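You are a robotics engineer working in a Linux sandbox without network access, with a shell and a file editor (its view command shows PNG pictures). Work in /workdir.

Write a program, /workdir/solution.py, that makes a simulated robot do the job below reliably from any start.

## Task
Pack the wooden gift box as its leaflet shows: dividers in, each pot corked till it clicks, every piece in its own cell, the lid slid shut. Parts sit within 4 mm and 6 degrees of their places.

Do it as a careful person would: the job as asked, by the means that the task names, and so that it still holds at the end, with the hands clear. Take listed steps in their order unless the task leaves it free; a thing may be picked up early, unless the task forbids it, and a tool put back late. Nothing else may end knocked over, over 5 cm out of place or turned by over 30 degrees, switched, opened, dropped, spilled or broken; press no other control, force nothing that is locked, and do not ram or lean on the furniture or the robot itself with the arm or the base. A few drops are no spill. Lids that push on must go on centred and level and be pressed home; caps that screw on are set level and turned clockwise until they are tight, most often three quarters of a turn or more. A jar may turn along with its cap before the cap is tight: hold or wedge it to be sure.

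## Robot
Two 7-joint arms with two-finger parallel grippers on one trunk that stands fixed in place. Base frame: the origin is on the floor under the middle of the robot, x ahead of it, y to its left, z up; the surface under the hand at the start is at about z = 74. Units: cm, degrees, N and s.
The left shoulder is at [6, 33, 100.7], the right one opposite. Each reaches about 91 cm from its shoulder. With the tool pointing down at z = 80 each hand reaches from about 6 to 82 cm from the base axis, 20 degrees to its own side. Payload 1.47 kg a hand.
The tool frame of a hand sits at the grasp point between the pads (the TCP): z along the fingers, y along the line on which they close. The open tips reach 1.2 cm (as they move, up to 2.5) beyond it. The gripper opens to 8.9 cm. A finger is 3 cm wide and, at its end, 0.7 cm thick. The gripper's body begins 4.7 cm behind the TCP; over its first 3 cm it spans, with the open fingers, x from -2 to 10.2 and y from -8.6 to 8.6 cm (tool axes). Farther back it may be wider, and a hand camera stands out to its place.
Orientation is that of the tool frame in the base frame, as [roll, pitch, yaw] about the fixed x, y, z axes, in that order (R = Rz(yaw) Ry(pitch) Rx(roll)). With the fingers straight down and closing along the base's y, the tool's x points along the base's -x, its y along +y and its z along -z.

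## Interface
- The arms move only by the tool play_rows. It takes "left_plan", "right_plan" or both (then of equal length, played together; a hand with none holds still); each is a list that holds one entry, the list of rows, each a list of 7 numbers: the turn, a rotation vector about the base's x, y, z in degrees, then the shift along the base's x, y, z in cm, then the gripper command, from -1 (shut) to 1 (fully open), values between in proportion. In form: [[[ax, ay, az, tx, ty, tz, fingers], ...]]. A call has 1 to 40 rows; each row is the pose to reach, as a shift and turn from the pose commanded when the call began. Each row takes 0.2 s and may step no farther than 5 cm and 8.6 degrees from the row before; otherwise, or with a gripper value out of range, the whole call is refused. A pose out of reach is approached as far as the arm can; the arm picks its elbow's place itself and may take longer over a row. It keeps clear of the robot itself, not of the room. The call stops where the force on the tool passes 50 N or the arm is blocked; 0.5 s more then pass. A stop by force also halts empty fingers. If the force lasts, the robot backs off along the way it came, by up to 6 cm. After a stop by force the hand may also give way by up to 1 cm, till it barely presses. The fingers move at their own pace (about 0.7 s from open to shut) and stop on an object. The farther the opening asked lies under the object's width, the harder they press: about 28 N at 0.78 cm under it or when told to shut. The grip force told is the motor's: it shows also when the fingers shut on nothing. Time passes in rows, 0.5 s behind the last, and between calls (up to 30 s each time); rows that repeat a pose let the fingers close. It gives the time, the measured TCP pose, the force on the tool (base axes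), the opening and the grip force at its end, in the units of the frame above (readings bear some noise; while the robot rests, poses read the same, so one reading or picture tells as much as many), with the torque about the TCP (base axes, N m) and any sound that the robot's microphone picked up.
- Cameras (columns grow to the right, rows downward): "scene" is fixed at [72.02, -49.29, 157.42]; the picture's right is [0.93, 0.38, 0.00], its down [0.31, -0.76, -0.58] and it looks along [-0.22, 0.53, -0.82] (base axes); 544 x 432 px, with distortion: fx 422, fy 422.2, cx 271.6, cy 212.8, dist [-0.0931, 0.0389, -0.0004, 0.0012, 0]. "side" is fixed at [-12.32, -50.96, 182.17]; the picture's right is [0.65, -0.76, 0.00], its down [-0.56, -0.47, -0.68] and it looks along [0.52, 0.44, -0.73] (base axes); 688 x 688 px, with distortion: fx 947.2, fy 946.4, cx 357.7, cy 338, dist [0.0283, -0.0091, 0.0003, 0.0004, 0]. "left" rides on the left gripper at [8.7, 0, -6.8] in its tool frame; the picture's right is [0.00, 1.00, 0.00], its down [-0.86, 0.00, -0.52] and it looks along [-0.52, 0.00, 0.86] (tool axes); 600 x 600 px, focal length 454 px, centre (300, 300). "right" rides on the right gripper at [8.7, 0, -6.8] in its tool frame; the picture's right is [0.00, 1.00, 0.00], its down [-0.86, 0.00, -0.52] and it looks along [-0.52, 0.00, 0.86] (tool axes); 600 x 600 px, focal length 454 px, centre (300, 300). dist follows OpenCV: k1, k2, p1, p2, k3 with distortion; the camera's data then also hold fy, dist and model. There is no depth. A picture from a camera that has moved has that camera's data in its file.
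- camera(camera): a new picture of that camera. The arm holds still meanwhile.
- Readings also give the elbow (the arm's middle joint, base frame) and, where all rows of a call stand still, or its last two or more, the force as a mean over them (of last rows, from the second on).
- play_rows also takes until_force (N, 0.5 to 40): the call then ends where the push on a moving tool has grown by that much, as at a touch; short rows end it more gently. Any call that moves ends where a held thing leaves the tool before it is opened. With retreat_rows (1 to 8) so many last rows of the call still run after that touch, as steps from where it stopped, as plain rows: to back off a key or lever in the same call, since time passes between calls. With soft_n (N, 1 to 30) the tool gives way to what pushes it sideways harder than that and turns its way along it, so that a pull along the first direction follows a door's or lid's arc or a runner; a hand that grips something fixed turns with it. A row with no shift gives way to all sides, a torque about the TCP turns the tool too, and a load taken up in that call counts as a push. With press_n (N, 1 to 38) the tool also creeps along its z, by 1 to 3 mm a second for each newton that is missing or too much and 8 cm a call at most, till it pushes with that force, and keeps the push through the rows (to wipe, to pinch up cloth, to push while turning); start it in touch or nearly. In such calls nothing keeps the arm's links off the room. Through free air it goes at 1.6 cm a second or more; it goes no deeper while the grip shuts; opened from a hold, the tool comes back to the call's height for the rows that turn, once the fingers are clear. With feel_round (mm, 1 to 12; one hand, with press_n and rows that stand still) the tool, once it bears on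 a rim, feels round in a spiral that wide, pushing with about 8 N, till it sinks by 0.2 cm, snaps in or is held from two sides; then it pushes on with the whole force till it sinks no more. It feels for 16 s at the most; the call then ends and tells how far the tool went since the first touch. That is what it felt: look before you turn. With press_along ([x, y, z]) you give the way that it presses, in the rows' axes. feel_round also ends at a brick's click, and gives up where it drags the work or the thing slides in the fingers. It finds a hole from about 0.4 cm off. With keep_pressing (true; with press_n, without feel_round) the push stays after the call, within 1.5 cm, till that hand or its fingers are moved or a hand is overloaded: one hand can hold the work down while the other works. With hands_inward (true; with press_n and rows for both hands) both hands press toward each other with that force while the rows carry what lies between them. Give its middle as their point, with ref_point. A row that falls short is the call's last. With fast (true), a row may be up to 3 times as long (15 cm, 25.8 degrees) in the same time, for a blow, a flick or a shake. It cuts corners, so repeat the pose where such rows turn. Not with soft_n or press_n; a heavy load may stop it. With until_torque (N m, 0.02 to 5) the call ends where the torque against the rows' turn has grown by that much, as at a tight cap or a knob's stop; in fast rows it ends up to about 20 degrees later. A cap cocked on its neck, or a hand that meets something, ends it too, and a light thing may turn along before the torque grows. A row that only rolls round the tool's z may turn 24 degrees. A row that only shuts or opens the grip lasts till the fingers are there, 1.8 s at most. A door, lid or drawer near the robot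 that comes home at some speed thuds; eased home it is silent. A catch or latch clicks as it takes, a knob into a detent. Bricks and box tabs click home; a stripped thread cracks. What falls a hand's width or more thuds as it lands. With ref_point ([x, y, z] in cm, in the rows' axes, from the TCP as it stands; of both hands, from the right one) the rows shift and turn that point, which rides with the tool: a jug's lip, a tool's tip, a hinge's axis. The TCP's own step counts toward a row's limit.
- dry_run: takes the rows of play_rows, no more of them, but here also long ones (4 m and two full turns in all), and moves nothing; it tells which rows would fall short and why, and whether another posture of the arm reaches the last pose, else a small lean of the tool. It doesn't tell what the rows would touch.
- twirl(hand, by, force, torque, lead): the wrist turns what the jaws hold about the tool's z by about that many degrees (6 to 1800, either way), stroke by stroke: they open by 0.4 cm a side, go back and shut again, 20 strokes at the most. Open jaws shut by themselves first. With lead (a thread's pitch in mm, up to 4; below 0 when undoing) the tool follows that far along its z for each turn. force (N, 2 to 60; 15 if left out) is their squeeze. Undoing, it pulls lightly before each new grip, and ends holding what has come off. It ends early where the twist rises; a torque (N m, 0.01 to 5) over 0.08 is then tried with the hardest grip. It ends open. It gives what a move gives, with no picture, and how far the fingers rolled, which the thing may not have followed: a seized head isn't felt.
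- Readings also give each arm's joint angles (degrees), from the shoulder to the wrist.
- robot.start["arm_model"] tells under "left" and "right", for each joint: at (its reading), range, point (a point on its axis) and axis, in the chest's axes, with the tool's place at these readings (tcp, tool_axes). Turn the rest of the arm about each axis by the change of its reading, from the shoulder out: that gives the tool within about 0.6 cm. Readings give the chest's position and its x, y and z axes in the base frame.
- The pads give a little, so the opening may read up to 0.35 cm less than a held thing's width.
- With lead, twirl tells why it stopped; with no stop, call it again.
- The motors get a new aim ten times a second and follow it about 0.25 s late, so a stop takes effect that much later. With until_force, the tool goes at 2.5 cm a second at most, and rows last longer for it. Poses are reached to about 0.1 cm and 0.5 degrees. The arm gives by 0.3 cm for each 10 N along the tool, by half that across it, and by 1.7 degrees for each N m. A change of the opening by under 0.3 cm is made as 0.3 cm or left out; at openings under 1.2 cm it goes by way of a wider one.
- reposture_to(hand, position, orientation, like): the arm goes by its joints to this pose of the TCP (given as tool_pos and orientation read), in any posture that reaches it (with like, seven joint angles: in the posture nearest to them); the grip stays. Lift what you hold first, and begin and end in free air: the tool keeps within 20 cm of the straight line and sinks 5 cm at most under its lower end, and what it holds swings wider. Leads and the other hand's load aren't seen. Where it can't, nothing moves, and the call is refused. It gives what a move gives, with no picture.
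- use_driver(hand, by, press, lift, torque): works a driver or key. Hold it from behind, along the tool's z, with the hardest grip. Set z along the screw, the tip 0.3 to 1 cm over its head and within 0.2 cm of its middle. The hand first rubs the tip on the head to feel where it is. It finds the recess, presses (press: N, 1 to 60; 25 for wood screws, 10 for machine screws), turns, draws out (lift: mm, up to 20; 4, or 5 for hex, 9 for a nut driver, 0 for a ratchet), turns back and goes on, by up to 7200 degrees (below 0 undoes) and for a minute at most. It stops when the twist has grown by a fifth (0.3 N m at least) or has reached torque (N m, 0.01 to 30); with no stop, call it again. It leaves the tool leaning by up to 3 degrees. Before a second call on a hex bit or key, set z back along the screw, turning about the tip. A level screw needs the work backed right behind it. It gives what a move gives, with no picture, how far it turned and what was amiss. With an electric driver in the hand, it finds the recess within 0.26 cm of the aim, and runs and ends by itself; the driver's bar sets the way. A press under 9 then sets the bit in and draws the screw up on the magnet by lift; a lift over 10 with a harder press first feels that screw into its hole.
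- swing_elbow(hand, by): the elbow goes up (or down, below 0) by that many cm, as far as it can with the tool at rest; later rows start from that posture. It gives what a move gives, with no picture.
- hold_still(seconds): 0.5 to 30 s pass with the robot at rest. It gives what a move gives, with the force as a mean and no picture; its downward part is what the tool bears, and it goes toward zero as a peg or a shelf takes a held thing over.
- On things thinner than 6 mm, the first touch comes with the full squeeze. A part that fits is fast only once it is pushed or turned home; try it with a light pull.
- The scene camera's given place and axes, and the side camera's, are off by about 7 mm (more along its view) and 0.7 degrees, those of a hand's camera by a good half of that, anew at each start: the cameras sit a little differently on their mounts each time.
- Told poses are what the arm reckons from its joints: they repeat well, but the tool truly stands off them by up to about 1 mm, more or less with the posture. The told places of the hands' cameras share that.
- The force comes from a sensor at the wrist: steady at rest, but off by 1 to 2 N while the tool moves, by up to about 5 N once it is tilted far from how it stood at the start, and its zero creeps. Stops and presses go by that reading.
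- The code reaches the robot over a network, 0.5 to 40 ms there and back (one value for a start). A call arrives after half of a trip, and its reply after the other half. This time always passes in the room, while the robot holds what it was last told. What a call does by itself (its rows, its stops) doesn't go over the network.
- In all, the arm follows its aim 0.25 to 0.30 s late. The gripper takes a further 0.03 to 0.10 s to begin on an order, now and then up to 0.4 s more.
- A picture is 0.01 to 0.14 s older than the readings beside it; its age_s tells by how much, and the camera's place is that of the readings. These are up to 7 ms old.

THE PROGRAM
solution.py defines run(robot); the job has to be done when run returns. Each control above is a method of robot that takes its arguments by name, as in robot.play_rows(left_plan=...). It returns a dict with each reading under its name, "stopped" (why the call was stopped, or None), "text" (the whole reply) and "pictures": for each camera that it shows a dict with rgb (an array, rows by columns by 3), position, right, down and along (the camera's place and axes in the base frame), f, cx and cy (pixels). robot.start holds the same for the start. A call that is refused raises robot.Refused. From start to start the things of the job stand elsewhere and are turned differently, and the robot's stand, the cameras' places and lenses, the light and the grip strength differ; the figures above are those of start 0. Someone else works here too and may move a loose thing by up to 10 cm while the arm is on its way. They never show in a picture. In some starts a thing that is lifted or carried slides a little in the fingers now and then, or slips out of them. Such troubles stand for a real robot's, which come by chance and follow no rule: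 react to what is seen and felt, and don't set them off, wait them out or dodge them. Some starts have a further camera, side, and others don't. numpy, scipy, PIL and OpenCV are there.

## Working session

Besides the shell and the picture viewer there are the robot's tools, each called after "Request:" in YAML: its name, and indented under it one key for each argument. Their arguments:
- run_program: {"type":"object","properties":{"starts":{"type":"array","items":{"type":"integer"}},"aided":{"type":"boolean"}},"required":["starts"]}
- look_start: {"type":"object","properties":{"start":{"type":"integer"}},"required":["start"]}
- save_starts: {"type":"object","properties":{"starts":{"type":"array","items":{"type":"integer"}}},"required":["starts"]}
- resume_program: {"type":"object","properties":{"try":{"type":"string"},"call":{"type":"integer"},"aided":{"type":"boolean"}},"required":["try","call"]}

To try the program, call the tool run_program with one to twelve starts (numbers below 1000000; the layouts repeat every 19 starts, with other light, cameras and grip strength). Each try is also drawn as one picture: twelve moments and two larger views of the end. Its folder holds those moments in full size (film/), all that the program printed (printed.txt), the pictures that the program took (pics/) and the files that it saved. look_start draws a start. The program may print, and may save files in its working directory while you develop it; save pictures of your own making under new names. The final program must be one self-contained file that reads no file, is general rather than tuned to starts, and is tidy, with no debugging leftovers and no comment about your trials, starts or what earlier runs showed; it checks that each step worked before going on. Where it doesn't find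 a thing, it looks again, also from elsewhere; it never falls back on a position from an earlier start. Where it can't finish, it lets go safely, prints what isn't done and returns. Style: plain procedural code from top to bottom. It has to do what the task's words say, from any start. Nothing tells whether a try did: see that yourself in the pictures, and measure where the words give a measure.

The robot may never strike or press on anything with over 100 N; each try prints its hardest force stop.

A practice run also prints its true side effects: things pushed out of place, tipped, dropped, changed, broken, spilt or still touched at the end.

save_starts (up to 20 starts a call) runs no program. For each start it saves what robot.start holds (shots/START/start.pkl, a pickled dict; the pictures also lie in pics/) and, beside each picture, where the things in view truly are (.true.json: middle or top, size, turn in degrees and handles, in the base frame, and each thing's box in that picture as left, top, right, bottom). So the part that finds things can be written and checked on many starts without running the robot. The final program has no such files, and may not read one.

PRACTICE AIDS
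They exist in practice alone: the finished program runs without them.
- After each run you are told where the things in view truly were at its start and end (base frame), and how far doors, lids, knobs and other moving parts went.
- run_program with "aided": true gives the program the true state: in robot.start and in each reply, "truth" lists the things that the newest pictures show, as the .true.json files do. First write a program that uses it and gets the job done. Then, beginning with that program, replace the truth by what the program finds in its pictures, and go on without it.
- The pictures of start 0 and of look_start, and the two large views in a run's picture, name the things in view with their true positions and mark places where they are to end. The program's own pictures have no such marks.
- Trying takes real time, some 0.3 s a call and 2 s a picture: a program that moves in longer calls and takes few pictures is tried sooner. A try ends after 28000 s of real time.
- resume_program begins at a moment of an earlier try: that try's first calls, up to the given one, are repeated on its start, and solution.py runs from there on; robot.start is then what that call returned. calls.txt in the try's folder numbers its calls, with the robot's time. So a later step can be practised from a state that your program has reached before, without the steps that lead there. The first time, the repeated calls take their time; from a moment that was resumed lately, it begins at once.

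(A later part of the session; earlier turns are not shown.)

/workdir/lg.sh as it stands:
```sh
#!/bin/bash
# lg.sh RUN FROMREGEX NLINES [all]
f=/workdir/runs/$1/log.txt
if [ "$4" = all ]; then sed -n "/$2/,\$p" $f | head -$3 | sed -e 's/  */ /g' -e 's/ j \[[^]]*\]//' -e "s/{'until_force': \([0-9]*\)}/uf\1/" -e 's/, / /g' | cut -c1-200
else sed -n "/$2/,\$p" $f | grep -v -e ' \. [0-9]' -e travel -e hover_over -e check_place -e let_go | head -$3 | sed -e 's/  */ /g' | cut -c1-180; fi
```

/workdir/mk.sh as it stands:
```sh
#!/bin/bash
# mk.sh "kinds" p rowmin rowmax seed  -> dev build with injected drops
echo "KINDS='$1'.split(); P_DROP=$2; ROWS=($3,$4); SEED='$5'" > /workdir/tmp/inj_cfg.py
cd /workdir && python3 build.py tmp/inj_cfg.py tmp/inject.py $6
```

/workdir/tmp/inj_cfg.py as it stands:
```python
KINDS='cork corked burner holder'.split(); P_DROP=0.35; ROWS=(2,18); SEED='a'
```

```bash
cd /workdir && cat src/f_hand.py src/g_box.py
```

```text
# ---------------------------------------------------------------- taking, carrying and setting down

# Room that is left under a load, as it may have slid down in the fingers.
SLIDE = 2.2


def grips(name, leans=(0,)):
    """The ways to hold a thing: tool poses in its own axes, each with the width between the fingers."""
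    kind = name if name == 'lid' else kind_of(name)
    tips, width = GRIPS[kind]
    places = {'long': [(0, 0)], 'short': [(2.1, 0), (-2.1, 0)], 'lid': [(HANDLE, 0)], 'box': [(0, 5.6), (0, -5.6)]}
    if kind == 'flat':
        half, leans = bounds(shape_of(name))[1][0], (0,)
        places[kind] = [(end * (half - inset), 0) for end in (1, -1) for inset in (2.4, 0.8)]
    yaws = (90, 270) if kind == 'lid' else (0, 180) if kind in places else range(0, 360, 10)
    ways = [(place, yaw, width) for place in places.get(kind, [(0, 0)]) for yaw in yaws]
    if kind == 'lid' and len(leans) > 1:
        ways += [((HANDLE, 0), yaw, 5.0) for yaw in (0, 180)]
    found = []
    for (place, yaw, width), lean in itertools.product(ways, leans):
        lowest = tips if not lean else max(0.3, tips - 0.7) + 1.45 * np.sin(np.radians(abs(lean)))
        found.append((pointing_down((*place, lowest), yaw, lean) @ frame((0, 0, -tip(width))), width))
    return found


def turn_grips(name):
    """The ways to hold a round thing from any side, as it lies: the pads reach its axis but stay within its outline."""
    found = []
    for (width, low, high), yaw, lean in itertools.product(BANDS[kind_of(name)], range(0, 360, 15), range(-165, 181, 15)):
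        sin, cos = abs(np.sin(np.radians(lean))), abs(np.cos(np.radians(lean)))
        if low if abs(lean) <= 90 else high:
            depth = np.sign(lean) * min(0.8 * sin, width / 2 - 0.25 - 1.45 * cos)
            height = low + 1.45 * sin if abs(lean) <= 90 else high - 1.45 * sin
            grip = frame(yaw=yaw) @ pointing_down((depth, 0, height), 0, lean) @ frame((0, 0, -tip(width)))
            found.append((grip, width))
    return [(grip, width) for grip, width in found if is_level(pose_of(name) @ grip)]


def is_level(tool):
    """Whether the hand comes from above and its fingers close about level."""
    return tilt(tool) > 114 and abs(tool[2, 1]) < 0.3


def is_in_box(tool):
    return 'box' in STATE['things'] and within('box', tool[:3, 3] + 2.3 * tool[:3, 2])


def opening_for(width, tool):
    return min(OPEN, width + (1.3 if width < 1.7 else 0.9 if is_in_box(tool) else 2.0))


def clearance(hand, tool, width, maps):
    """The room that the opened hand has at this pose; below 0 it touches something or is out of reach."""
    return room(maps, apply(tool, hand_points(opening_for(width, tool)))) if reaches(hand, tool) else -np.inf


def rank(hand, tool, width, maps):
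    """How good it is to bring the opened hand to this pose: its room, less for a lean or a strained arm."""
    clear = clearance(hand, tool, width, maps)
    ease = min(abs(wrap(wrist_roll(hand, tool))), 100) / 300 + min(slack(hand, tool), 8) / 24
    return clear / (1 + (180 - tilt(tool)) / 25) + 0.1 * ease if clear > 0 else clear


def best_grip(hand, name, ways=None):
    """The best of the ways to hold the thing where it is, as (rank, tool pose in its axes, width)."""
    maps = obstacles(name)
    ranked = [(rank(hand, pose_of(name) @ grip, width, maps), grip, width)
              for grip, width in (grips(name) if ways is None else ways)]
    return max(ranked, key=lambda entry: entry[0], default=(-np.inf, None, None))


def travel(hand, target):
    """Up as far as the way needs, across, and down to the target."""
    start, load = tool_pose(hand), STATE['held'].get(hand)
    if not load and (distance(start, target) > 12 or len(line(hand, start, target)) > 8):
        swing_to(hand, raised(target, HIGH))
        return go(hand, target)
    points = hand_points(width_of(hand))
    if load:
        points = np.vstack([points, apply(inverse(load['grip']), body_points(SHAPES[load['shape']])) + (0, 0, 1.2)])
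    maps, plans = np.maximum(obstacles()[3:4], 1.0), []
    middle = (start[:3, 3] + target[:3, 3]) / 2
    for pull in (0, 8, 16):
        inward = from_shoulder(hand, middle) * pull / np.linalg.norm(from_shoulder(hand, middle))
        turns = [shifted(pose, (*(middle[:2] - inward - pose[:2, 3]), 0)) for pose in (start, target) if pull]
        stops = [start, *turns, target]
        way = [pose for a, b in zip(stops, stops[1:]) for pose in line(hand, a, b, 1.0)]
        height = max(pose[2, 3] + max(0, overlap(maps, apply(pose, points)).max()) for pose in [start] + way)
        if all(slack(hand, raised(pose, height)) > -1.2 for pose in way):
            plans.append((height + pull / 4, height, stops))
    if not plans:
        raise Trouble(f'there is no free way for the {hand} hand')
    _, height, stops = min(plans, key=lambda plan: plan[0])
    stops = [start] + [raised(pose, height) for pose in stops]
    way = [pose for a, b in zip(stops, stops[1:]) for pose in line(hand, a, b, 2.0 if load else 4.0)]
    if play(hand, way + way[-1:]):
        raise Trouble(f'the {hand} hand was stopped on its way')
    go(hand, target)


def check_place(views, name, span=1.2, least=0.42):
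    """Note the pose that a thing has in these views. Returns by how much that has changed."""
    old = pose_of(name)
    views = views if name == 'box' or old[2, 3] > TABLE + 6 else past_others(views, solids(name)[0].mean(axis=0), name)
    pose, score = fit(views, shape_of(name), old, on_table(span, 0 if stands_round(name) else 3 * span))
    if score < least:
        raise doubt(name, f'the {name} is not where it was')
    STATE['things'][name]['pose'] = pose
    step = step_between(old, pose)
    return np.linalg.norm(step[3:]) + abs(step[2]) / 8


def hover_over(hand, name, pose_for, least=0.42):
    """Go to the pose that belongs to the thing's pose, and follow the thing until it is seen to stay put."""
    for _ in range(5):
        travel(hand, pose_for(pose_of(name)))
        if check_place([look(hand)], name, least=least) < 0.35:
            return go(hand, pose_for(pose_of(name)))
    raise doubt(name, f'the {name} does not stay put')


def look_aslant(hand, name, hover):
    """A divider is edge-on to the camera of the hand that takes it, so it is measured with the hand turned."""
    views = []
    for pose in (pose_of(name) @ hover @ frame((0, 0, -3), turn) for turn in (45, -45)):
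        if reaches(hand, pose):
            travel(hand, raised(pose, TABLE + 13))
            views.append(look(hand))
    check_place(views, name, 0.6, 0.3)
    travel(hand, pose_of(name) @ hover)


def reach_for(hand, name, grip, width):
    """Look at the thing and bring the open fingers round it."""
    tool, top = pose_of(name) @ grip, heights(shape_of(name), pose_of(name))[1]
    in_box = name not in ('box', 'lid') and is_in_box(tool)
    top = max(top, BOX_TOP - 1.5) if in_box else top
    clear = TABLE + top + (3.0 if name in ('lid', 'box') else 2.2) - apply(tool, (0, 0, tip(width)))[2]
    hover = grip @ frame((0, 0, clear / tool[2, 2]))
    rise(hand, TABLE + top + 4)
    set_fingers(hand, opening_for(width, tool))
    if in_box or tilt(pose_of(name)) > 0.1:
        travel(hand, pose_of(name) @ hover)
    elif kind_of(name) in LENGTH:
        look_aslant(hand, name, hover)
    else:
        hover_over(hand, name, lambda pose: pose @ hover)
    if feel(hand, pose_of(name) @ grip, stride=0.5) > (0.85 if in_box else 0.4):
        raise doubt(name, f'the fingers met something on the way down to the {name}')
    if stands_round(name) and tilt(pose_of(name)) < 0.1 and not in_box and check_place([look(hand)], name, 0.8, 0.3) > 0.5:
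        raise doubt(name, f'the {name} is not between the fingers')


def take(hand, name, grip, width):
    """Grip the thing in the given way, and note how it sits in the hand."""
    park(other(hand))
    reach_for(hand, name, grip, width)
    set_fingers(hand, 0)
    if abs(width_of(hand) - width) > min(0.3, width / 2):
        raise doubt(name, f'the fingers did not close on the {name}')
    seat, planned = inverse(tool_pose(hand)) @ pose_of(name), inverse(grip)
    seat[1, 3] = planned[1, 3]
    if not stands_round(name):
        seat[:3, :3] = planned[:3, :3]
    STATE['held'][hand] = {'name': name, 'shape': STATE['things'].pop(name)['shape'], 'grip': inverse(seat),
                           'width': width_of(hand)}


def holding_at(hand, pose):
    """The tool pose that puts the held thing at this pose."""
    return pose @ STATE['held'][hand]['grip']


def load_pose(hand):
    return tool_pose(hand) @ inverse(STATE['held'][hand]['grip'])


def reseat(hand, rest):
    """Touch the held thing down on a level rest. If it has slid in the fingers, grip it anew as it stands there."""
    load, target = STATE['held'][hand], holding_at(hand, rest)
    for _ in range(4):
        early = feel(hand, shifted(target, -0.5 * UP), 10, 0.2) - 0.5
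        if not -0.3 < early < SLIDE:
            break
        if early < 0.17:
            return rise(hand, target[2, 3] + 1.2, 0.6)
        set_fingers(hand, max(1.3, load['width'] + 0.8))
        go(hand, target, 0.4)
        set_fingers(hand, 0)
        rise(hand, target[2, 3] + SLIDE, 0.6)
    raise Trouble(f"the {load['name']} does not sit right in the fingers")


def let_go(hand, by=1.6):
    """Open the fingers by so much and draw them straight back."""
    pose, place, load = tool_pose(hand), load_pose(hand), STATE['held'].pop(hand)
    put(load['name'], load['shape'], place)
    set_fingers(hand, min(OPEN, load['width'] + by))
    play(hand, line(hand, pose, pose @ frame((0, 0, -5.5)), 1.5))


def set_down(hand, pose):
    """Carry the held thing to this pose on the table and leave it there."""
    name = STATE['held'][hand]['name']
    travel(hand, holding_at(hand, shifted(pose, SLIDE * UP)))
    if feel(hand, holding_at(hand, shifted(pose, -0.3 * UP)), 5, 0.2) > SLIDE:
        raise Trouble(f'the {name} met something before it reached the table')
    let_go(hand)
    STATE['things'][name]['pose'] = pose


def set_aside(hand):
    """Put what the hand holds on the nearest free place."""
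    load, maps = STATE['held'][hand], obstacles()
    near = load_pose(hand)
    near[:2, 3] = 50, 12 * SIDE[hand]
    park(other(hand))
    for pose in free_places(load['shape'], near, maps[0] > 0, 2.0):
        if reaches(hand, holding_at(hand, pose), 3) and rank(hand, holding_at(hand, pose), load['width'], maps) > 3:
            return set_down(hand, pose)
    raise Trouble(f"there is no free place for the {load['name']}")


def shift_thing(name, suits, reserved=False):
    """Move a thing, with whichever hand reaches it, to the nearest free place that suits."""
    maps, source = obstacles(name), pose_of(name)
    ways = [(rank(hand, source @ grip, width, maps), hand, grip, width)
            for hand in free_hands() for grip, width in grips(name, (0, -18, -32))]
    ways = sorted((way for way in ways if way[0] > -np.inf), key=lambda way: -way[0])
    ways = [way for way in ways if way[0] > min(ways[0][0] - 1, 1)]
    for pose in free_places(STATE['things'][name]['shape'], source, (maps[0] > 0) | reserved, 2.0) if ways else ():
        if suits(pose, maps):
            for _, hand, grip, width in ways:
                if rank(hand, pose @ grip, width, maps) > 1:
                    take(hand, name, grip, width)
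                    return set_down(hand, pose)
    raise Trouble(f'there is no way to move the {name} to a better place')


def within_grasp(hands, ways):
    """A test for places at which one of the hands can take a thing easily in one of the ways."""
    return lambda pose, maps: any(reaches(hand, pose @ grip, 3) and rank(hand, pose @ grip, width, maps) > 2
                                  for hand in hands for grip, width in ways[::1 + len(ways) // 10])


def bring_near(name, hand, ways=None):
    """See to it that this hand can take the thing in one of the ways. Returns the best way."""
    ways = grips(name) if ways is None else ways
    if best_grip(hand, name, ways)[0] == -np.inf:
        shift_thing(name, within_grasp([hand], ways))
    return best_grip(hand, name, ways)[1:]



def resting_pose(name, hand, grip, width, slope):
    """A free place at which this hand can leave a round thing on its foot (slope 0), side (90) or head, or None."""
    shape = known(name)['shape']
    spin = (90 if slope == 90 and grip[2, 0] < 0 else 270) - heading(grip[:3, 1])
    rest = frame(pitch=slope) @ frame(-middle_of(SHAPES[shape]), spin)
    rest = shifted(rest, -(heights(SHAPES[shape], rest)[0] + TABLE) * UP)
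    if not is_level(rest @ grip) or apply(rest @ grip, hand_points(width))[:, 2].min() < 0.1:
        return None
    maps, near = obstacles(name), (pose_of(name) + frame((46, 20 * SIDE[hand], TABLE))) / 2
    next_grip = [pointing_down((reach, 0, 2.8), 180, 30) for reach in (0.5, 3.5) if slope]
    for place, turn in itertools.product(list(free_places(shape, near, maps[0] > 0, 2.5))[:200], (0, 35, -35, 70, -70)):
        place = frame(place[:3, 3], heading(from_shoulder(hand, place[:3, 3])) + turn)
        tools = [place @ tool for tool in (rest @ grip, *next_grip)]
        if all(reaches(hand, tool, 4) and clearance(hand, tool, width, maps) > 3 for tool in tools):
            return place @ rest


def stand_up(name):
    """Bring a round thing that has fallen over back onto its foot, in stages where the hand cannot lean enough."""
    for _ in range(5):
        if tilt(pose_of(name)) < 1:
            return
        maps = obstacles(name)
        ways = [(clearance(hand, pose_of(name) @ grip, width, maps), hand, grip, width, slope)
                for hand in free_hands() for grip, width in turn_grips(name) for slope in (0, 90, 180)]
        ways = sorted((way for way in ways if way[0] > -0.5), key=lambda way: way[4] / 60 - min(way[0], 3) - way[0] / 9)
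        way = next((way for way in ways if resting_pose(name, *way[1:]) is not None), None)
        if not way:
            break
        pose = resting_pose(name, *way[1:])
        take(way[1], name, *way[2:4])
        set_down(way[1], pose)
        point = apply(pose, middle_of(shape_of(name)))
        trouble = doubt(name, f'the {name} is not where it was put')
        if not note_tumbled(name, point):
            raise trouble
    raise Trouble(f'the {name} could not be stood up')


def hand_over(giver):
    """Pass a divider, held by its edges, to the other hand, which takes it by its faces. Both hands lean outwards."""
    taker, load = other(giver), STATE['held'][giver]
    kind, by_edges = load['shape'].split()[0], inverse(LAID) @ load['grip']
    middle = frame((44, 0, HIGH), roll=-45 * SIDE[taker]) @ frame((0, 0, -DIVIDER_HEIGHT / 2))
    pose = min((middle, middle @ frame(yaw=180)), key=lambda pose: (pose @ by_edges)[2, 2])
    tips, width = GRIPS[kind]
    place = (-2.1 * np.sign(by_edges[0, 3]) * (kind == 'short'), 0, tips + tip(width))
    by_faces = max((pointing_down(place, yaw) for yaw in (0, 180)), key=lambda grip: (pose @ grip)[0, 0])
    swing_to(giver, pose @ by_edges)
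    go(giver, pose @ by_edges)
    set_fingers(taker, width + 2.0)
    swing_to(taker, pose @ by_faces @ frame((0, 0, -8)))
    go(taker, tool_pose(giver) @ inverse(by_edges) @ by_faces)
    set_fingers(taker, 0)
    if abs(width_of(taker) - width) > width / 2:
        raise Trouble(f"the {taker} hand did not get hold of the {load['name']}")
    let_go(giver)
    del STATE['things'][load['name']]
    STATE['held'][taker] = {**load, 'shape': kind, 'grip': by_faces, 'width': width_of(taker)}
    park(giver)
    swing_to(taker, pointing_down((44, 8 * SIDE[taker], HIGH + 3), 180))

# ---------------------------------------------------------------- where the box has to stand

SLANT = 22


def fixed_obstacles():
    return obstacles(*(name for name in STATE['things'] if name != 'stand'))


def divider_rests(name):
    """Poses in the box's axes at which a divider stands along a rim."""
    rims = [(-0.5, 5.6, 0), (-0.5, -5.6, 0)] + [(-8.45, 0, 90)] * ('short' in name)
    return [frame((x, y, BOX_TOP), yaw + flip) for x, y, yaw in rims for flip in (0, 180)]


def divider_ways(name, maps, spare=0.0):
    """The ways to bring a divider into the box: its merit, the hand, its grip, its rest on a rim and its seat."""
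    box, (x, yaw), ways = pose_of('box'), DIVIDERS[name], []
    holds = [(0, hand, load['grip']) for hand, load in STATE['held'].items() if load['name'] == name]
    if not holds:
        around = obstacles(*list(DIVIDERS)[:list(DIVIDERS).index(name) + 1])
        holds = [(rank(hand, pose_of(name) @ grip, width, around), hand, grip)
                 for hand in SIDE for grip, width in grips(name)]
    for (merit, hand, grip), flip in itertools.product([hold for hold in holds if hold[0] >= 0], (0, 180)):
        seat = frame((x, 0, BOX_FLOOR), yaw + flip)
        if all(reaches(hand, box @ seat @ frame(yaw=turn) @ grip, spare) for turn in (0, SLANT)):
            for rest in divider_rests(name):
                poses = [box @ place @ grip for place in (rest, seat)]
                clear = min(rank(hand, pose, 0.3, maps) for pose in poses)
                if clear > 1 and reaches(hand, poses[0], spare):
                    ease = min(6, *(slack(hand, pose) for pose in poses)) / 6 - len(line(hand, *poses)) / 25
                    ways.append((min(merit, clear) + ease, hand, grip, rest, seat))
    return ways


def cell_poses(hand, name, maps, spare=0.0):
    """Tool poses over a cell that this hand reaches, closing along the box; their height is still to be set."""
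    poses = [pose_of('box') @ pointing_down((*CELLS[name], 6.5), yaw) for yaw in (90, 270)]
    return [pose for pose in poses if reaches(hand, pose, spare) and rank(hand, pose, 1.5, maps) > 1]


def brace_poses(hand, maps, spare=0.0):
    """Tool poses at which this hand bears on the closed end of the box, with its arm on its own side."""
    box = pose_of('box')
    poses = [box @ pointing_down((-8.45, 0, BOX_TOP + tip(0)), yaw) for yaw in (0, 25, -25, 50, -50)]
    return [pose for pose in poses if box[1, 0] * SIDE[hand] < 0.1 and reaches(hand, pose, spare)
            and rank(hand, pose, 0, maps) > 2]


def lid_ways(hand, maps, spare=0.0):
    """The ways to hold the lid with which this hand can slide it in, while the other holds the box down."""
    places = [pose_of('box') @ frame((x, 0, BOX_SILL)) for x in (LID_OUT + 1, LID_OUT / 2, LID_REST)]
    points = body_points(SHAPES['lid'])
    return [(grip, width) for grip, width in grips('lid')
            if all(reaches(hand, place @ grip, spare) for place in places)
            and all(room(maps, apply(place, np.vstack([points, apply(grip, hand_points(width))]))) > 3
                    for place in places) and brace_poses(other(hand), maps, spare)]


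def box_suits(maps, spare):
    """Whether the box stands so that it can be filled or, once it is full, shut."""
    todo = [name for name in (*CELLS, *DIVIDERS) if name not in STATE['packed']]
    if not todo:
        return any(lid_ways(hand, maps, spare) for hand in SIDE)
    return all(any(cell_poses(hand, name, maps, spare) for hand in SIDE) if name in CELLS
               else divider_ways(name, maps, spare) for name in todo)


def drag_ways(source, target, maps):
    """The ways to drag the box past all that is fixed: the hand, its grip, the cells swept, the loose things there."""
    corners = SHAPES['box']['parts'][0][0]
    loose = {name: footprints([name]) > 0 for name in STATE['things'] if name not in ('box', 'stand', *DIVIDERS)}
    fixed = obstacles('box', *loose)[0] > 0
    for hand, (grip, width) in itertools.product(free_hands(), grips('box')):
        way = [source @ grip] + line(hand, source @ grip, target @ grip, 1.5)
        if all(rank(hand, pose, width, maps) > 1 for pose in [way[0], way[-1], *way[2:-1:2]]):
            cells = [footprint(apply(pose @ inverse(grip), corners)) > 0 for pose in way]
            swept = cv2.dilate(np.any(cells, axis=0).astype(np.uint8), disc(2)) > 0
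            goal = cv2.dilate(cells[-1].astype(np.uint8), disc(4)) > 0
            swept = swept & (cv2.dilate(cells[0].astype(np.uint8), disc(2)) == 0) | np.any(cells[1:], axis=0) | goal
            if not (swept & fixed).any():
                yield hand, grip, swept, [name for name in loose if (swept & loose[name]).any()]


def plan_drag(maps):
    """The cheapest drag to a place where the box suits, counting its length, its turn and the things in its way."""
    source, best, least = pose_of('box'), None, np.inf
    places = lattice(np.arange(40, 73, 2), np.arange(-30, 31, 2), np.arange(-180, 180, 12))
    lengths = np.linalg.norm(places[:, :2] - source[:2, 3], axis=1) + abs(places[:, 2]) / 8
    outline = lattice(np.linspace(-9.7, 9.7, 9), np.linspace(-7, 7, 7), [0.5])
    for length, (x, y, turn) in sorted(zip(lengths, places.tolist())):
        if length > least:
            break
        target = frame((x, y, TABLE), heading(source[:3, 0]) + turn)
        put('box', 'box', target)
        suits = overlap(maps[:1], apply(target, outline)).max() < 0 and box_suits(maps, 1.5)
        put('box', 'box', source)
        for hand, grip, swept, names in drag_ways(source, target, maps) if suits else ():
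            if length + 8 * len(names) < least:
                best, least = (target, hand, grip, swept, names), length + 8 * len(names)
    if not best:
        raise Trouble('there is no way to bring the box to a better place')
    return best


def check_box(hand):
    """Measure the box from above. Returns the views."""
    views = views_from(hand, poses_round(hand, pose_of('box')[:3, 3])[1:3])
    check_place(views, 'box', 1.5, 0.5)
    return views


def settle_box():
    """Drag the box by its wall, but only if its cells are out of reach or the lid has no room to slide in."""
    maps = fixed_obstacles()
    if box_suits(maps, 0.0):
        return
    target, hand, grip, swept, names = plan_drag(maps)
    for name in names:
        shift_thing(name, within_grasp(SIDE, grips(name)), swept)
    take(hand, 'box', grip, GRIPS['box'][1])
    stopped = play(hand, line(hand, tool_pose(hand), shifted(holding_at(hand, target), 0.1 * UP), 0.6), until_force=15)
    place = load_pose(hand)
    let_go(hand, 1.2)
    put('box', 'box', frame((*place[:2, 3], TABLE), heading(place[:3, 0])))
    if stopped:
        raise Trouble('the box met something as it was dragged')
    check_box(hand)
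```

```bash
cd /workdir && cat src/h_job.py src/x_dev.py tmp/inject.py build.py
```

```text
# ---------------------------------------------------------------- the job

def pack(name):
    STATE['contents'] += [apply(inverse(pose_of('box')), points) for points in solids(name)]
    STATE['packed'].append(name)
    del STATE['things'][name]


def pick_up_divider(name):
    """Bring a divider that lies flat upright into the hand that reaches the box best."""
    taker = min(SIDE, key=lambda hand: np.linalg.norm(from_shoulder(hand, pose_of('box')[:3, 3])))
    giver = other(taker)
    if best_grip(giver, name)[0] < 0 < best_grip(taker, name)[0]:
        shift_thing(name, within_grasp([giver], grips(name)))
    take(giver, name, *bring_near(name, giver))
    hand_over(giver)


def fit_divider(name):
    """Lower a divider into the box at a slant, square it up over the ribs, and push it to the floor."""
    ways = divider_ways(name, fixed_obstacles())
    if not ways:
        raise Trouble(f'no hand can bring the {name} to the box')
    _, hand, grip, rest, seat = max(ways, key=lambda way: way[0])
    if hand in free_hands():
        take(hand, name, grip, GRIPS[kind_of(name)][1])
        rise(hand, tool_pose(hand)[2, 3] + 2.5, 0.8)
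    park(other(hand))

    def at(height, slant):
        return holding_at(hand, pose_of('box') @ seat @ frame((0, 0, height - BOX_FLOOR), slant))
    hover_over(hand, 'box', lambda box: holding_at(hand, box @ rest @ frame((0, 0, SLIDE))), 0.5)
    reseat(hand, pose_of('box') @ rest)
    hover_over(hand, 'box', lambda box: at(BOX_TOP + SLIDE, SLANT), 0.5)
    over_ribs = 4.1 if 'long' in name else 4.8
    if feel(hand, at(over_ribs, SLANT), 4) > 0.3:
        raise Trouble(f'the {name} met the rim of the box')
    go(hand, at(over_ribs, 0), 0.5)
    if feel(hand, at(BOX_FLOOR - 0.35, 0), 10, 0.25) > 0.8:
        raise Trouble(f'the {name} did not slide into its slots')
    let_go(hand, 1.2)
    pack(name)


def mouth_ways():
    """The ways to hold a cork in the mouth of a pot."""
    return [(pointing_down((0, 0, 6.7), yaw), GRIPS['cork'][1]) for yaw in range(0, 360, 10)]


def hands_for_mouth(name):
    """The hands that reach the mouth of the pot, which is brought nearer if there is none."""
    if all(best_grip(hand, name, mouth_ways())[0] < 0 for hand in SIDE):
        shift_thing(name, within_grasp(SIDE, mouth_ways()))
    return [hand for hand in SIDE if best_grip(hand, name, mouth_ways())[0] >= 0]


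def cork(name):
    """Set a cork into the pot where it stands."""
    corks, maps = [which for which in STATE['things'] if which.startswith('cork')], fixed_obstacles()
    if not corks:
        raise Trouble('no cork was found')

    def merit(choice):
        hand, which = choice
        return (np.clip(best_grip(hand, which)[0], -6, 3) + bool(cell_poses(hand, name, maps)) / 2
                - distance(pose_of(which), pose_of(name)) / 15)
    hand, which = max(itertools.product(hands_for_mouth(name), corks), key=merit)
    take(hand, which, *bring_near(which, hand))
    over = best_grip(hand, name, mouth_ways())[1]
    spin = frame(yaw=heading(over[:3, 1]) - heading(STATE['held'][hand]['grip'][:3, 1]))

    def at(pot, height):
        return holding_at(hand, pot @ frame((0, 0, height)) @ spin)
    hover_over(hand, name, lambda pot: at(pot, 7.0), 0.35)
    STATE['heard'] = ''
    if not 0.15 < feel(hand, at(pose_of(name), 3.3), 7, 0.2) < 2.0:
        raise Trouble(f'the cork did not enter the {name}')
    let_go(hand)
    del STATE['things'][which]
    put(name, name.replace(' pot', ' corked'), pose_of(name))
    STATE['corked'][name] = which
    if 'snap' in STATE['heard']:
        STATE['clicked'].append(name)


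def press_cork(name):
    """Press on the cork's top with shut fingers until it clicks."""
    hand = min(hands_for_mouth(name), key=lambda hand: distance(tool_pose(hand), pose_of(name)))
    over = best_grip(hand, name, mouth_ways())[1]
    on_top = shifted(over, (CORKED_HEIGHT + tip(0) - over[2, 3]) * UP)
    park(other(hand))
    set_fingers(hand, 0)
    hover_over(hand, name, lambda pot: shifted(pot @ on_top, 4.2 * UP), 0.3)
    STATE['heard'] = ''
    if not 0.1 < feel(hand, shifted(pose_of(name) @ on_top, -0.4 * UP), 5, 0.25) < 1.0:
        del STATE['corked'][name]
        raise Trouble(f'the cork does not sit in the {name}')
    for force in (20, 30, 38):
        if 'snap' not in STATE['heard']:
            play(hand, [tool_pose(hand)] * 8, press_n=force)
    if 'snap' not in STATE['heard']:
        feel(hand, shifted(pose_of(name) @ on_top, -1.6 * UP), 40, 0.1)
    rise(hand, pose_of(name)[2, 3] + on_top[2, 3] + 2.5, 1.0)
    if 'snap' not in STATE['heard']:
        raise Trouble(f'the cork of the {name} did not click')
    STATE['clicked'].append(name)


def fit_piece(name):
    """Cork it if it is a pot, and stand it in its cell."""
    pose_of(name)
    if name.endswith('pot') and name not in STATE['corked']:
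        cork(name)
    if name.endswith('pot') and name not in STATE['clicked']:
        press_cork(name)
    maps = fixed_obstacles()
    hand = max((hand for hand in SIDE if cell_poses(hand, name, maps)),
               key=lambda hand: min(best_grip(hand, name)[0], 3) - distance(tool_pose(hand), pose_of(name)) / 50)
    take(hand, name, *bring_near(name, hand))
    over = max(cell_poses(hand, name, maps),
               key=lambda pose: min(rank(hand, pose, 2.7, maps), 4) - len(line(hand, tool_pose(hand), pose)) / 50)
    spin = frame(yaw=heading((inverse(pose_of('box')) @ over)[:3, 1]) - heading(STATE['held'][hand]['grip'][:3, 1]))

    def at(box, height):
        return holding_at(hand, box @ frame((0.98 * CELLS[name][0], CELLS[name][1], height)) @ spin)
    hover_over(hand, 'box', lambda box: at(box, BOX_TOP + SLIDE), 0.5)
    if feel(hand, at(pose_of('box'), BOX_FLOOR - 0.15), 5, 0.3) > SLIDE + 0.2:
        raise Trouble(f'the {name} did not go down into its cell')
    let_go(hand, 0.5)
    put(name, wanted()[name], pose_of('box') @ frame((*CELLS[name], BOX_FLOOR)))
    pack(name)


def hold_box_down(hand):
    """Bear on the closed end of the box with shut fingers, and keep pressing."""
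    maps = fixed_obstacles()
    pose = max(brace_poses(hand, maps), key=lambda pose: min(slack(hand, pose), 8) + pose[:3, 0] @ -pose_of('box')[:3, 0])
    set_fingers(hand, 0)
    swing_to(hand, raised(pose, HIGH))
    go(hand, shifted(pose, 1.5 * UP))
    if not 0.2 < feel(hand, shifted(pose, -0.6 * UP), 5, 0.25) < 1.0:
        raise Trouble(f'the {hand} hand did not find the rim of the box')
    play(hand, [tool_pose(hand)] * 6, press_n=18, keep_pressing=True)


def lid_at(hand, x, height, dip=0.0, y=0.0):
    """The tool pose that holds the lid so far along the box, with its far edge dipped by that angle."""
    handle = frame((x + HANDLE, y, height), pitch=-dip)
    return holding_at(hand, pose_of('box') @ handle @ frame((-HANDLE, 0, 0)))


def start_lid(hand):
    """Lay the lid's far edge on the sill, and start it in the grooves."""
    hover_over(hand, 'box', lambda box: lid_at(hand, LID_REST, BOX_TOP + SLIDE), 0.4)
    reseat(hand, pose_of('box') @ frame((LID_REST, 0, BOX_TOP)))
    hover_over(hand, 'box', lambda box: lid_at(hand, 2, BOX_TOP + SLIDE), 0.4)
    go(hand, lid_at(hand, LID_OUT, BOX_TOP + 1.2, 1))
    hold_box_down(other(hand))
    for y, lift in ((0, 0), (0.15, 0), (-0.15, 0), (0, 0.15), (0, -0.15)):
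        go(hand, lid_at(hand, LID_OUT, BOX_SILL + 0.18 + lift, 1, y), 0.3)
        if feel(hand, lid_at(hand, LID_OUT - 4, BOX_SILL + 0.08 + lift, 0.3, y), 9, 0.2) < 1.2:
            return
        go(hand, lid_at(hand, LID_OUT, BOX_SILL + 0.18 + lift, 1, y), 0.3)
    raise Trouble('the lid did not enter its grooves')


def fit_lid():
    """Slide the lid home by its handle while the other hand holds the box down, and see that it is shut."""
    maps, started = fixed_obstacles(), abs(pose_of('lid')[2, 3] - TABLE - BOX_SILL) < 0.1
    hand = max(SIDE, key=lambda hand: (bool(lid_ways(hand, maps)), best_grip(hand, 'lid', lid_ways(hand, maps))[0]))
    take(hand, 'lid', *bring_near('lid', hand, lid_ways(hand, maps)))
    if started:
        hold_box_down(other(hand))
    else:
        start_lid(hand)
    feel(hand, lid_at(hand, LID_SHUT + 2, BOX_SILL + 0.08), 14, 0.3)
    feel(hand, lid_at(hand, LID_SHUT - 1.5, BOX_SILL + 0.08, -0.6), 12, 0.15)
    let_go(hand, 1.2)
    clear_hands()
    views = check_box(hand)
    put('lid', 'lid', pose_of('box') @ frame((LID_SHUT, 0, BOX_SILL)))
    check_place(views, 'lid', 0.8, 0.35)
    if apply(inverse(pose_of('box')), pose_of('lid')[:3, 3])[0] > LID_SHUT + 0.2:
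        raise Trouble('the lid is not shut')
    pack('lid')


def clear_hands():
    """Take both hands straight up. Empty ones first let go of what they touch, and a lid stays in its grooves."""
    for hand in SIDE:
        if STATE['held'].get(hand, {}).get('name') == 'lid' and within('box', apply(load_pose(hand), (-8, 0, 0.5))):
            let_go(hand, 1.2)
        if tool_pose(hand)[2, 3] < HIGH - 0.5:
            if hand in free_hands():
                set_fingers(hand, min(OPEN, max(STATE['opening'][hand], width_of(hand) + 0.5)))
            rise(hand, HIGH, 1.5)


def in_its_cell(name):
    place = apply(inverse(pose_of('box')), pose_of(name)[:3, 3])
    return name in CELLS and np.linalg.norm(place[:2] - CELLS[name]) < 0.35 and place[2] < BOX_FLOOR + 0.6


def look_anew():
    """Look the table over, and put down what a hand holds. Only a divider is kept, as it cannot stand alone."""
    clear_hands()
    survey()
    for hand, load in list(STATE['held'].items()):
        if load['shape'] not in LENGTH:
            set_aside(hand)
    for name in [name for name in STATE['things'] if kind_of(name) == 'flat']:
        pick_up_divider(name)
    for name in [name for name, thing in STATE['things'].items() if thing['shape'] in ROUND]:
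        stand_up(name)
        if in_its_cell(name):
            pack(name)
        elif pose_of(name)[2, 3] > TABLE + 0.1:
            shift_thing(name, within_grasp(SIDE, grips(name)))


def run(robot):
    STATE.update(robot=robot, reply=robot.start, heard='', opening={'left': OPEN, 'right': OPEN}, lens={},
                 calibrated=False, things={}, held={}, corked={}, clicked=[], packed=[], contents=[], last={})
    steps, troubles, lost = [*DIVIDERS, *CELLS, 'lid'], [], True
    while len(STATE['packed']) < len(steps) and len(troubles) < 14 and not any(troubles.count(t) > 3 for t in troubles):
        try:
            if lost:
                look_anew()
            name, lost = next(name for name in steps if name not in STATE['packed']), False
            settle_box()
            if name in DIVIDERS:
                fit_divider(name)
            elif name in CELLS:
                fit_piece(name)
            else:
                fit_lid()
        except (Trouble, robot.Refused) as trouble:
            print(f'Looking again: {trouble}.')
            troubles.append(str(trouble))
            lost = True
    for hand in SIDE:
        try:
            clear_hands()
            if hand in STATE['held']:
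                set_aside(hand)
            park(hand)
        except (Trouble, robot.Refused) as trouble:
            print(f'While letting go: {trouble}.')
    left = [name for name in steps if name not in STATE['packed']]
    print('Not done: ' + ', '.join(left) + '.' if left else 'The box is packed and shut.')


# ======== development logging (not part of the final program)
import pickle, time, traceback, copy, builtins
np.set_printoptions(precision=2, suppress=True, linewidth=250)
_LOG = open('log.txt', 'w'); _N = {'pic': 0, 'depth': 0, 'truth': []}
def _log(*a):
    _LOG.write(f"{STATE['reply']['time']:6.1f} " + '  ' * _N['depth'] + ' '.join(map(str, a)) + '\n'); _LOG.flush()
def _s(x):
    if isinstance(x, np.ndarray) and x.shape == (4, 4): return f"[{x[0,3]:.2f} {x[1,3]:.2f} {x[2,3]:.2f} y{heading(x[:3,1])-90:.1f} t{np.degrees(np.arccos(min(1,abs(x[2,2])))):.1f}]"
    if isinstance(x, (float, np.floating)): return f'{x:.2f}'
    if isinstance(x, tuple): return '(' + ' '.join(_s(k) for k in x) + ')'
    if isinstance(x, (str, int, bool)) or x is None: return str(x)
    if isinstance(x, list) and all(isinstance(k, str) for k in x): return str(x)
    return '.'
def _wrap(name, enter=True):
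    f = globals()[name]
    def g(*a, **k):
        if enter: _log(name, *[_s(x) for x in a]); _N['depth'] += 1
        try: r = f(*a, **k)
        except Trouble as e:
            if not hasattr(e, 'logged'): _log('TROUBLE', e); e.logged = 1
            raise
        finally: _N['depth'] -= enter
        if not enter: _log(name, *[_s(x) for x in a], '->', _s(r))
        return r
    globals()[name] = g
for _n in DEV_ENTER: _wrap(_n)
for _n in DEV_LEAVE: _wrap(_n, False)
_call = call
def call(control, **k):
    r = _call(control, **k); _N['calls'] = _N.get('calls', 0) + 1
    h = k.get('hand') or ('left' if 'left_plan' in k else 'right'); opt = {a: b for a, b in k.items() if a in ('until_force', 'press_n', 'soft_n')}
    _log('.', _N['calls'], control[:4], h[0], len(k[h + '_plan'][0]) if h + '_plan' in k else '', opt or '', _s(tool_pose(h)), 'w', width_of(h), 'F', r[h + '_wrist_force'], 'M', r[h + '_moment'], 'j', [round(r[h + '_joint angles'][i]) for i in (2, 4, 6)], (r['stopped'] or '')[:60], 'HEARD ' + str(r['heard']) if r.get('heard') else '')
    return r
def snap(hand):
    r = STATE['robot'].camera(camera=hand); _N['calls'] = _N.get('calls', 0) + 1
    shot = r['pictures'][hand], tool_pose(hand), width_of(hand); _N['pic'] += 1; _N['truth'] = r.get('truth') or []
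    pickle.dump({'hand': hand, 'shot': ({**shot[0], 'rgb': cv2.imencode('.png', shot[0]['rgb'])[1]}, *shot[1:]), 'truth': _N['truth'], 'state': {k: v for k, v in STATE.items() if k not in ('robot', 'reply', 'clutter')}}, open(f"v{_N['pic']:03d}.pkl", 'wb'))
    _log('pic', _N['pic'], hand)
    if hand in STATE['held'] and _N['truth']:
        p = load_pose(hand); c = apply(p, np.mean(bounds(SHAPES[STATE['held'][hand]['shape']]), axis=0))
        t = min(_N['truth'], key=lambda t: np.linalg.norm(t['centre'] - c))
        _log('HELD', t['name'], (t['centre'] - c) @ tool_pose(hand)[:3, :3], 'tilt', t.get('tilt'), 'yaw', round(wrap(t.get('yaw', 0) - heading(p[:3, 0])), 1))
    return shot
_fit = fit
def fit(views, shape, pose, freedom):
    r = _fit(views, shape, pose, freedom)
    if not _N.get('quiet'):
        name = [k for k in SHAPES if SHAPES[k] is shape]; c = apply(r[0], np.mean(bounds(shape), axis=0))
        t = min(_N['truth'], key=lambda t: np.linalg.norm(t['centre'] - c), default=None)
        _log('fit', name, _s(r), 'moved', step_between(pose, r[0])[2:], *(('err', c - t['centre'], round(wrap(heading(r[0][:3, 0]) - t.get('yaw', 0)), 1)) if t else ()))
    return r
_fit_tumbled = fit_tumbled
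def fit_tumbled(views, shape, point, turns):
    r = _fit_tumbled(views, shape, point, turns); c = apply(r[0], np.mean(bounds(shape), axis=0))
    t = min(_N['truth'], key=lambda t: np.linalg.norm(t['centre'] - c), default=None)
    _log('TUMBLED at', point, 'score', round(r[1], 2), 'tilt', round(tilt(r[0])), 'c', c, *(('true', t['name'], t['tilt'], 'err', c - t['centre']) if t else ()))
    return r
_lig = lid_in_grooves
def lid_in_grooves(views):
    _N['quiet'] = 1; r = _lig(views); _N['quiet'] = 0; return r
_judge = judge
def judge(*a):
    q = _N.get('quiet'); _N['quiet'] = 1; r = _judge(*a); _N['quiet'] = q; return r
_find = find
def find(views, name, *a):
    _N['quiet'] = 1; r = _find(views, name, *a); _N['quiet'] = 0
    r and _log('find', name, *[f'({p[0,3]:.1f} {p[1,3]:.1f} {heading(p[:3,0]):.0f}) {s:.2f}' for p, s in r[:6 if name == 'cork' else 2]])
    return r
_note_clutter = note_clutter
def note_clutter(views):
    _log('THINGS', *[f"{n}:{t['pose'][0,3]:.0f},{t['pose'][1,3]:.0f},{t['pose'][2,3]-74:.1f},t{tilt(t['pose']):.0f}" for n, t in STATE['things'].items()], 'MISSING', missing())
    _note_clutter(views); pickle.dump({k: v for k, v in STATE.items() if k != 'robot'}, open(f"s{_N['pic']:03d}.pkl", 'wb'))
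_run = run
def run(robot):
    t = time.process_time()
    try: _run(robot)
    except Exception: _log(traceback.format_exc()); print(traceback.format_exc()[-600:])
    _log('END cpu', time.process_time() - t)
    if robot.start.get('truth'): _verdict(robot)
def _verdict(robot):
    T = {}
    for cam in ('scene', 'side', 'left', 'right'):
        try: r = robot.camera(camera=cam)
        except Exception: continue
        for t in r.get('truth') or []: T[t['name'], tuple(t['centre'])] = t
    T = list(T.values()); pickle.dump(T, open('end.pkl', 'wb')); bad = []; worst = 0
    b = [t for t in T if t['name'] == 'gift box']
    if not b: return print('VERDICT box unseen')
    B = frame((*b[0]['centre'][:2], TABLE), b[0]['yaw'])
    want = [('long divider', 0, 0, 2.3, 0), ('short divider', 2.65, 0, 2.3, 90), ('short divider', -2.65, 0, 2.3, 90), ('sliding lid', 0.2, 0, 7.65, 0), ('brass burner', 0, -2.65, 3.4, None), ('match holder', 0, 2.65, 3.4, None)]
    for n, (x, y) in CELLS.items():
        if 'pot' in n: want += [(n, 5.3 * np.sign(x), y, 2.8, None), ('cork', 5.3 * np.sign(x), y, 5.4, None)]
    for n, x, y, z, yaw in want:
        c = [(apply(inverse(B), t['centre']) - (x, y, z), t) for t in T if t['name'] == n]
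        if not c: bad.append(n + ' unseen'); continue
        e, t = min(c, key=lambda c: np.linalg.norm(c[0])); worst = max(worst, np.linalg.norm(e))
        _log('end', n, e, t['tilt'])
        if np.linalg.norm(e) > 0.4 or abs(e[2]) > 0.16 or t['tilt'] > 3 or (yaw is not None and abs(wrap(2 * (t['yaw'] - b[0]['yaw'] - yaw))) > 8): bad.append(f"{n} {e} tilt {t['tilt']}")
    msg = f"VERDICT {'BAD ' + '; '.join(bad[:3]) + f' ({len(bad)})' if bad else 'ok'} worst {worst:.2f}"; _log(msg); print(msg)

# ======== injected drops (dev only)
import random
_INJ = {'kinds': KINDS, 'p': P_DROP, 'done': [], 'rows': None}
_take = take
def take(hand, name, grip, width):
    _take(hand, name, grip, width)
    _INJ.setdefault('rng', random.Random(str(STATE['robot'].start['right_tool_pos']) + str(STATE['robot'].start['left_tool_pos']) + SEED + str(STATE['lens']['left']['table'])))
    rng = _INJ['rng']; kind = STATE['held'][hand]['shape'].split()[-1]
    _INJ['rows'] = None
    if kind in _INJ['kinds'] and _INJ['done'].count(name) < 1 and rng.random() < _INJ['p']:
        _INJ['rows'] = rng.randint(*ROWS); _INJ['name'] = name
_play = play
def play(hand, poses, **options):
    if _INJ['rows'] is not None and hand in STATE['held']:
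        if len(poses) <= _INJ['rows'] or len(poses) > 24 and _INJ['rows'] >= 20:
            _INJ['rows'] -= min(len(poses), _INJ['rows'])
        else:
            k, _INJ['rows'] = _INJ['rows'], None; _INJ['done'].append(_INJ['name']); base = tool_pose(hand)
            g = 2 * (STATE['held'][hand]['width'] + 0.7) / OPEN - 1
            rows = [[*map(float, step_between(base, p)), float(g if k <= i < k + 3 else -1)] for i, p in enumerate((poses + poses[-1:] * 8)[:k + 8])]
            _log('INJECT', _INJ['name'], 'row', k, _s(poses[k] @ inverse(STATE['held'][hand]['grip'])))
            r = call('play_rows', **{hand + '_plan': [rows]})
            _play(hand, [tool_pose(hand)] * 3)
            return True
    return _play(hand, poses, **options)
import glob, sys, re
s = ''.join(open(f).read() for f in sorted(glob.glob('/workdir/src/[a-w]_*.py')))
s = re.sub(r'\n{4,}', '\n\n\n', s).rstrip() + '\n'
if 'final' not in sys.argv:
    have = lambda names: [n for n in names.split() if f'def {n}(' in s]
    s += f"\nDEV_ENTER = {have('take set_down shift_thing fit_divider fit_piece fit_lid cork press_cork let_go set_aside survey travel check_box hover_over stand_up recover reseat plan_drag hold_box_down look_anew note_tumbled note_in_box seek_flat note_divider pick_up_divider hand_over seek_divider start_lid')}\nDEV_LEAVE = {have('calibrate feel check_place lid_in_grooves resting_pose')}\n" + open('/workdir/src/x_dev.py').read()
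    for f in sys.argv[1:]: s += open(f).read()
compile(s, 'solution.py', 'exec'); open('/workdir/solution.py', 'w').write(s); print(len(s.splitlines()), 'lines')
```

```bash
cd /workdir && cat dev.py ed.py && ls runs/012_start18 | head -50 | tr '\n' ' ' && ./lg.sh 012_start18 TROUBLE 30
```

```text
import glob, pickle, sys, time
from PIL import Image
for _f in sorted(glob.glob('/workdir/src/[a-w]_*.py')): exec(compile(open(_f).read(), _f, 'exec'))
np.set_printoptions(precision=2, suppress=True, linewidth=170)
RUNS = sorted(glob.glob('/workdir/runs/007*') + glob.glob('/workdir/runs/008*'))
def raw(run, h, n):
    d = pickle.load(open(f'{run}/{h[0].upper()}{n}.pkl', 'rb')); r = d['read']; o = r[h + '_orientation']
    return d['pic'], frame(r[h + '_tool_pos'], o[2], o[1], o[0]), r[h + '_grip_width'], d['truth']
def tpose(t): return frame((*t['centre'][:2], t['foot_top_z'][0]), t.get('yaw', 0))
def overlay(view, items, scale=1, crop=None):
    im = (255 * (view['rgb'] / 220).clip(0, 1) ** .7).astype(np.uint8); im[view['tint'][..., 3] < .5] //= 2
    im = cv2.resize(im, None, fx=scale, fy=scale, interpolation=cv2.INTER_CUBIC)
    for shape, pose, *c in items:
        s, n = edge_points(view, shape, pose)
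        for p in (project(view, apply(pose, s)) + .5) * scale - .5:
            if abs(p).max() < 5000: cv2.circle(im, (int(p[0] * 16), int(p[1] * 16)), 16, c[0] if c else (0, 255, 255), -1, cv2.LINE_AA, 4)
    return im
def tile(ims, out, cols=3):
    h = max(i.shape[0] for i in ims); w = max(i.shape[1] for i in ims)
    W = np.zeros(((len(ims) + cols - 1) // cols * h, cols * w, 3), np.uint8)
    for k, i in enumerate(ims): W[k // cols * h:k // cols * h + i.shape[0], k % cols * w:k % cols * w + i.shape[1]] = i
    Image.fromarray(W).save(out)
def vload(run, n):
    d = pickle.load(open(f'/workdir/runs/{run}/v{n:03d}.pkl', 'rb')); p, tool, w = d['shot']
    d['shot'] = ({**p, 'rgb': cv2.imdecode(p['rgb'], 1)}, tool, w); STATE.update({'held': {}, **d['state']}); return d
def vview(run, n, load=True):
    d = vload(run, n); v = view_of(d['hand'], d['shot'])
    return v
def sub(f,a,b,n=1):
    f='/workdir/src/'+f if '/' not in f else f
    s=open(f).read(); assert s.count(a)==n,(f,a,s.count(a)); open(f,'w').write(s.replace(a,b))
calls.txt end.pkl film film.png log.txt pics printed.txt s016.pkl s045.pkl solution.py v001.pkl v002.pkl v003.pkl v004.pkl v005.pkl v006.pkl v007.pkl v008.pkl v009.pkl v010.pkl v011.pkl v012.pkl v013.pkl v014.pkl v015.pkl v016.pkl v017.pkl v018.pkl v019.pkl v020.pkl v021.pkl v022.pkl v023.pkl v024.pkl v025.pkl v026.pkl v027.pkl v028.pkl v029.pkl v030.pkl v031.pkl v032.pkl v033.pkl v034.pkl v035.pkl v036.pkl v037.pkl v038.pkl v039.pkl v040.pkl  120.3 TROUBLE the long divider slipped out of the fingers
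 120.3 look_anew
 122.5 survey
 126.1 pic 22 left
 128.9 pic 23 left
 131.5 pic 24 left
 133.9 pic 25 left
 143.3 pic 26 right
 146.1 pic 27 right
 148.7 pic 28 right
 152.5 pic 29 right
 152.5 find box (63.9 16.1 2) 0.89 (63.9 16.1 2) 0.89
 152.5 find lid (62.8 -15.6 11) 0.90 (61.2 -15.9 -169) 0.76
 165.2 pic 30 left
 169.2 pic 31 left
 171.4 pic 32 left
 173.9 pic 33 left
 183.5 pic 34 right
 186.0 pic 35 right
 188.2 pic 36 right
 190.7 pic 37 right
 199.0 pic 38 left
 201.6 pic 39 left
 204.7 pic 40 left
 207.0 pic 41 left
 215.1 pic 42 right
 217.5 pic 43 right
 220.5 pic 44 right
 222.8 pic 45 right
 222.8 THINGS stand:61,31,0.0,t0 first short divider:61,31,0.4,t0 second short divider:61,27,0.4,t0 box:64,16,0.0,t0 lid:63,-16,0.0,t0 red pot:55,6,0.0,t0 green pot:48,32,0.0,t0 bu
```

```bash
cd /workdir && ./mk.sh "long short" 0.5 3 30 b
```

```text
1940 lines
```

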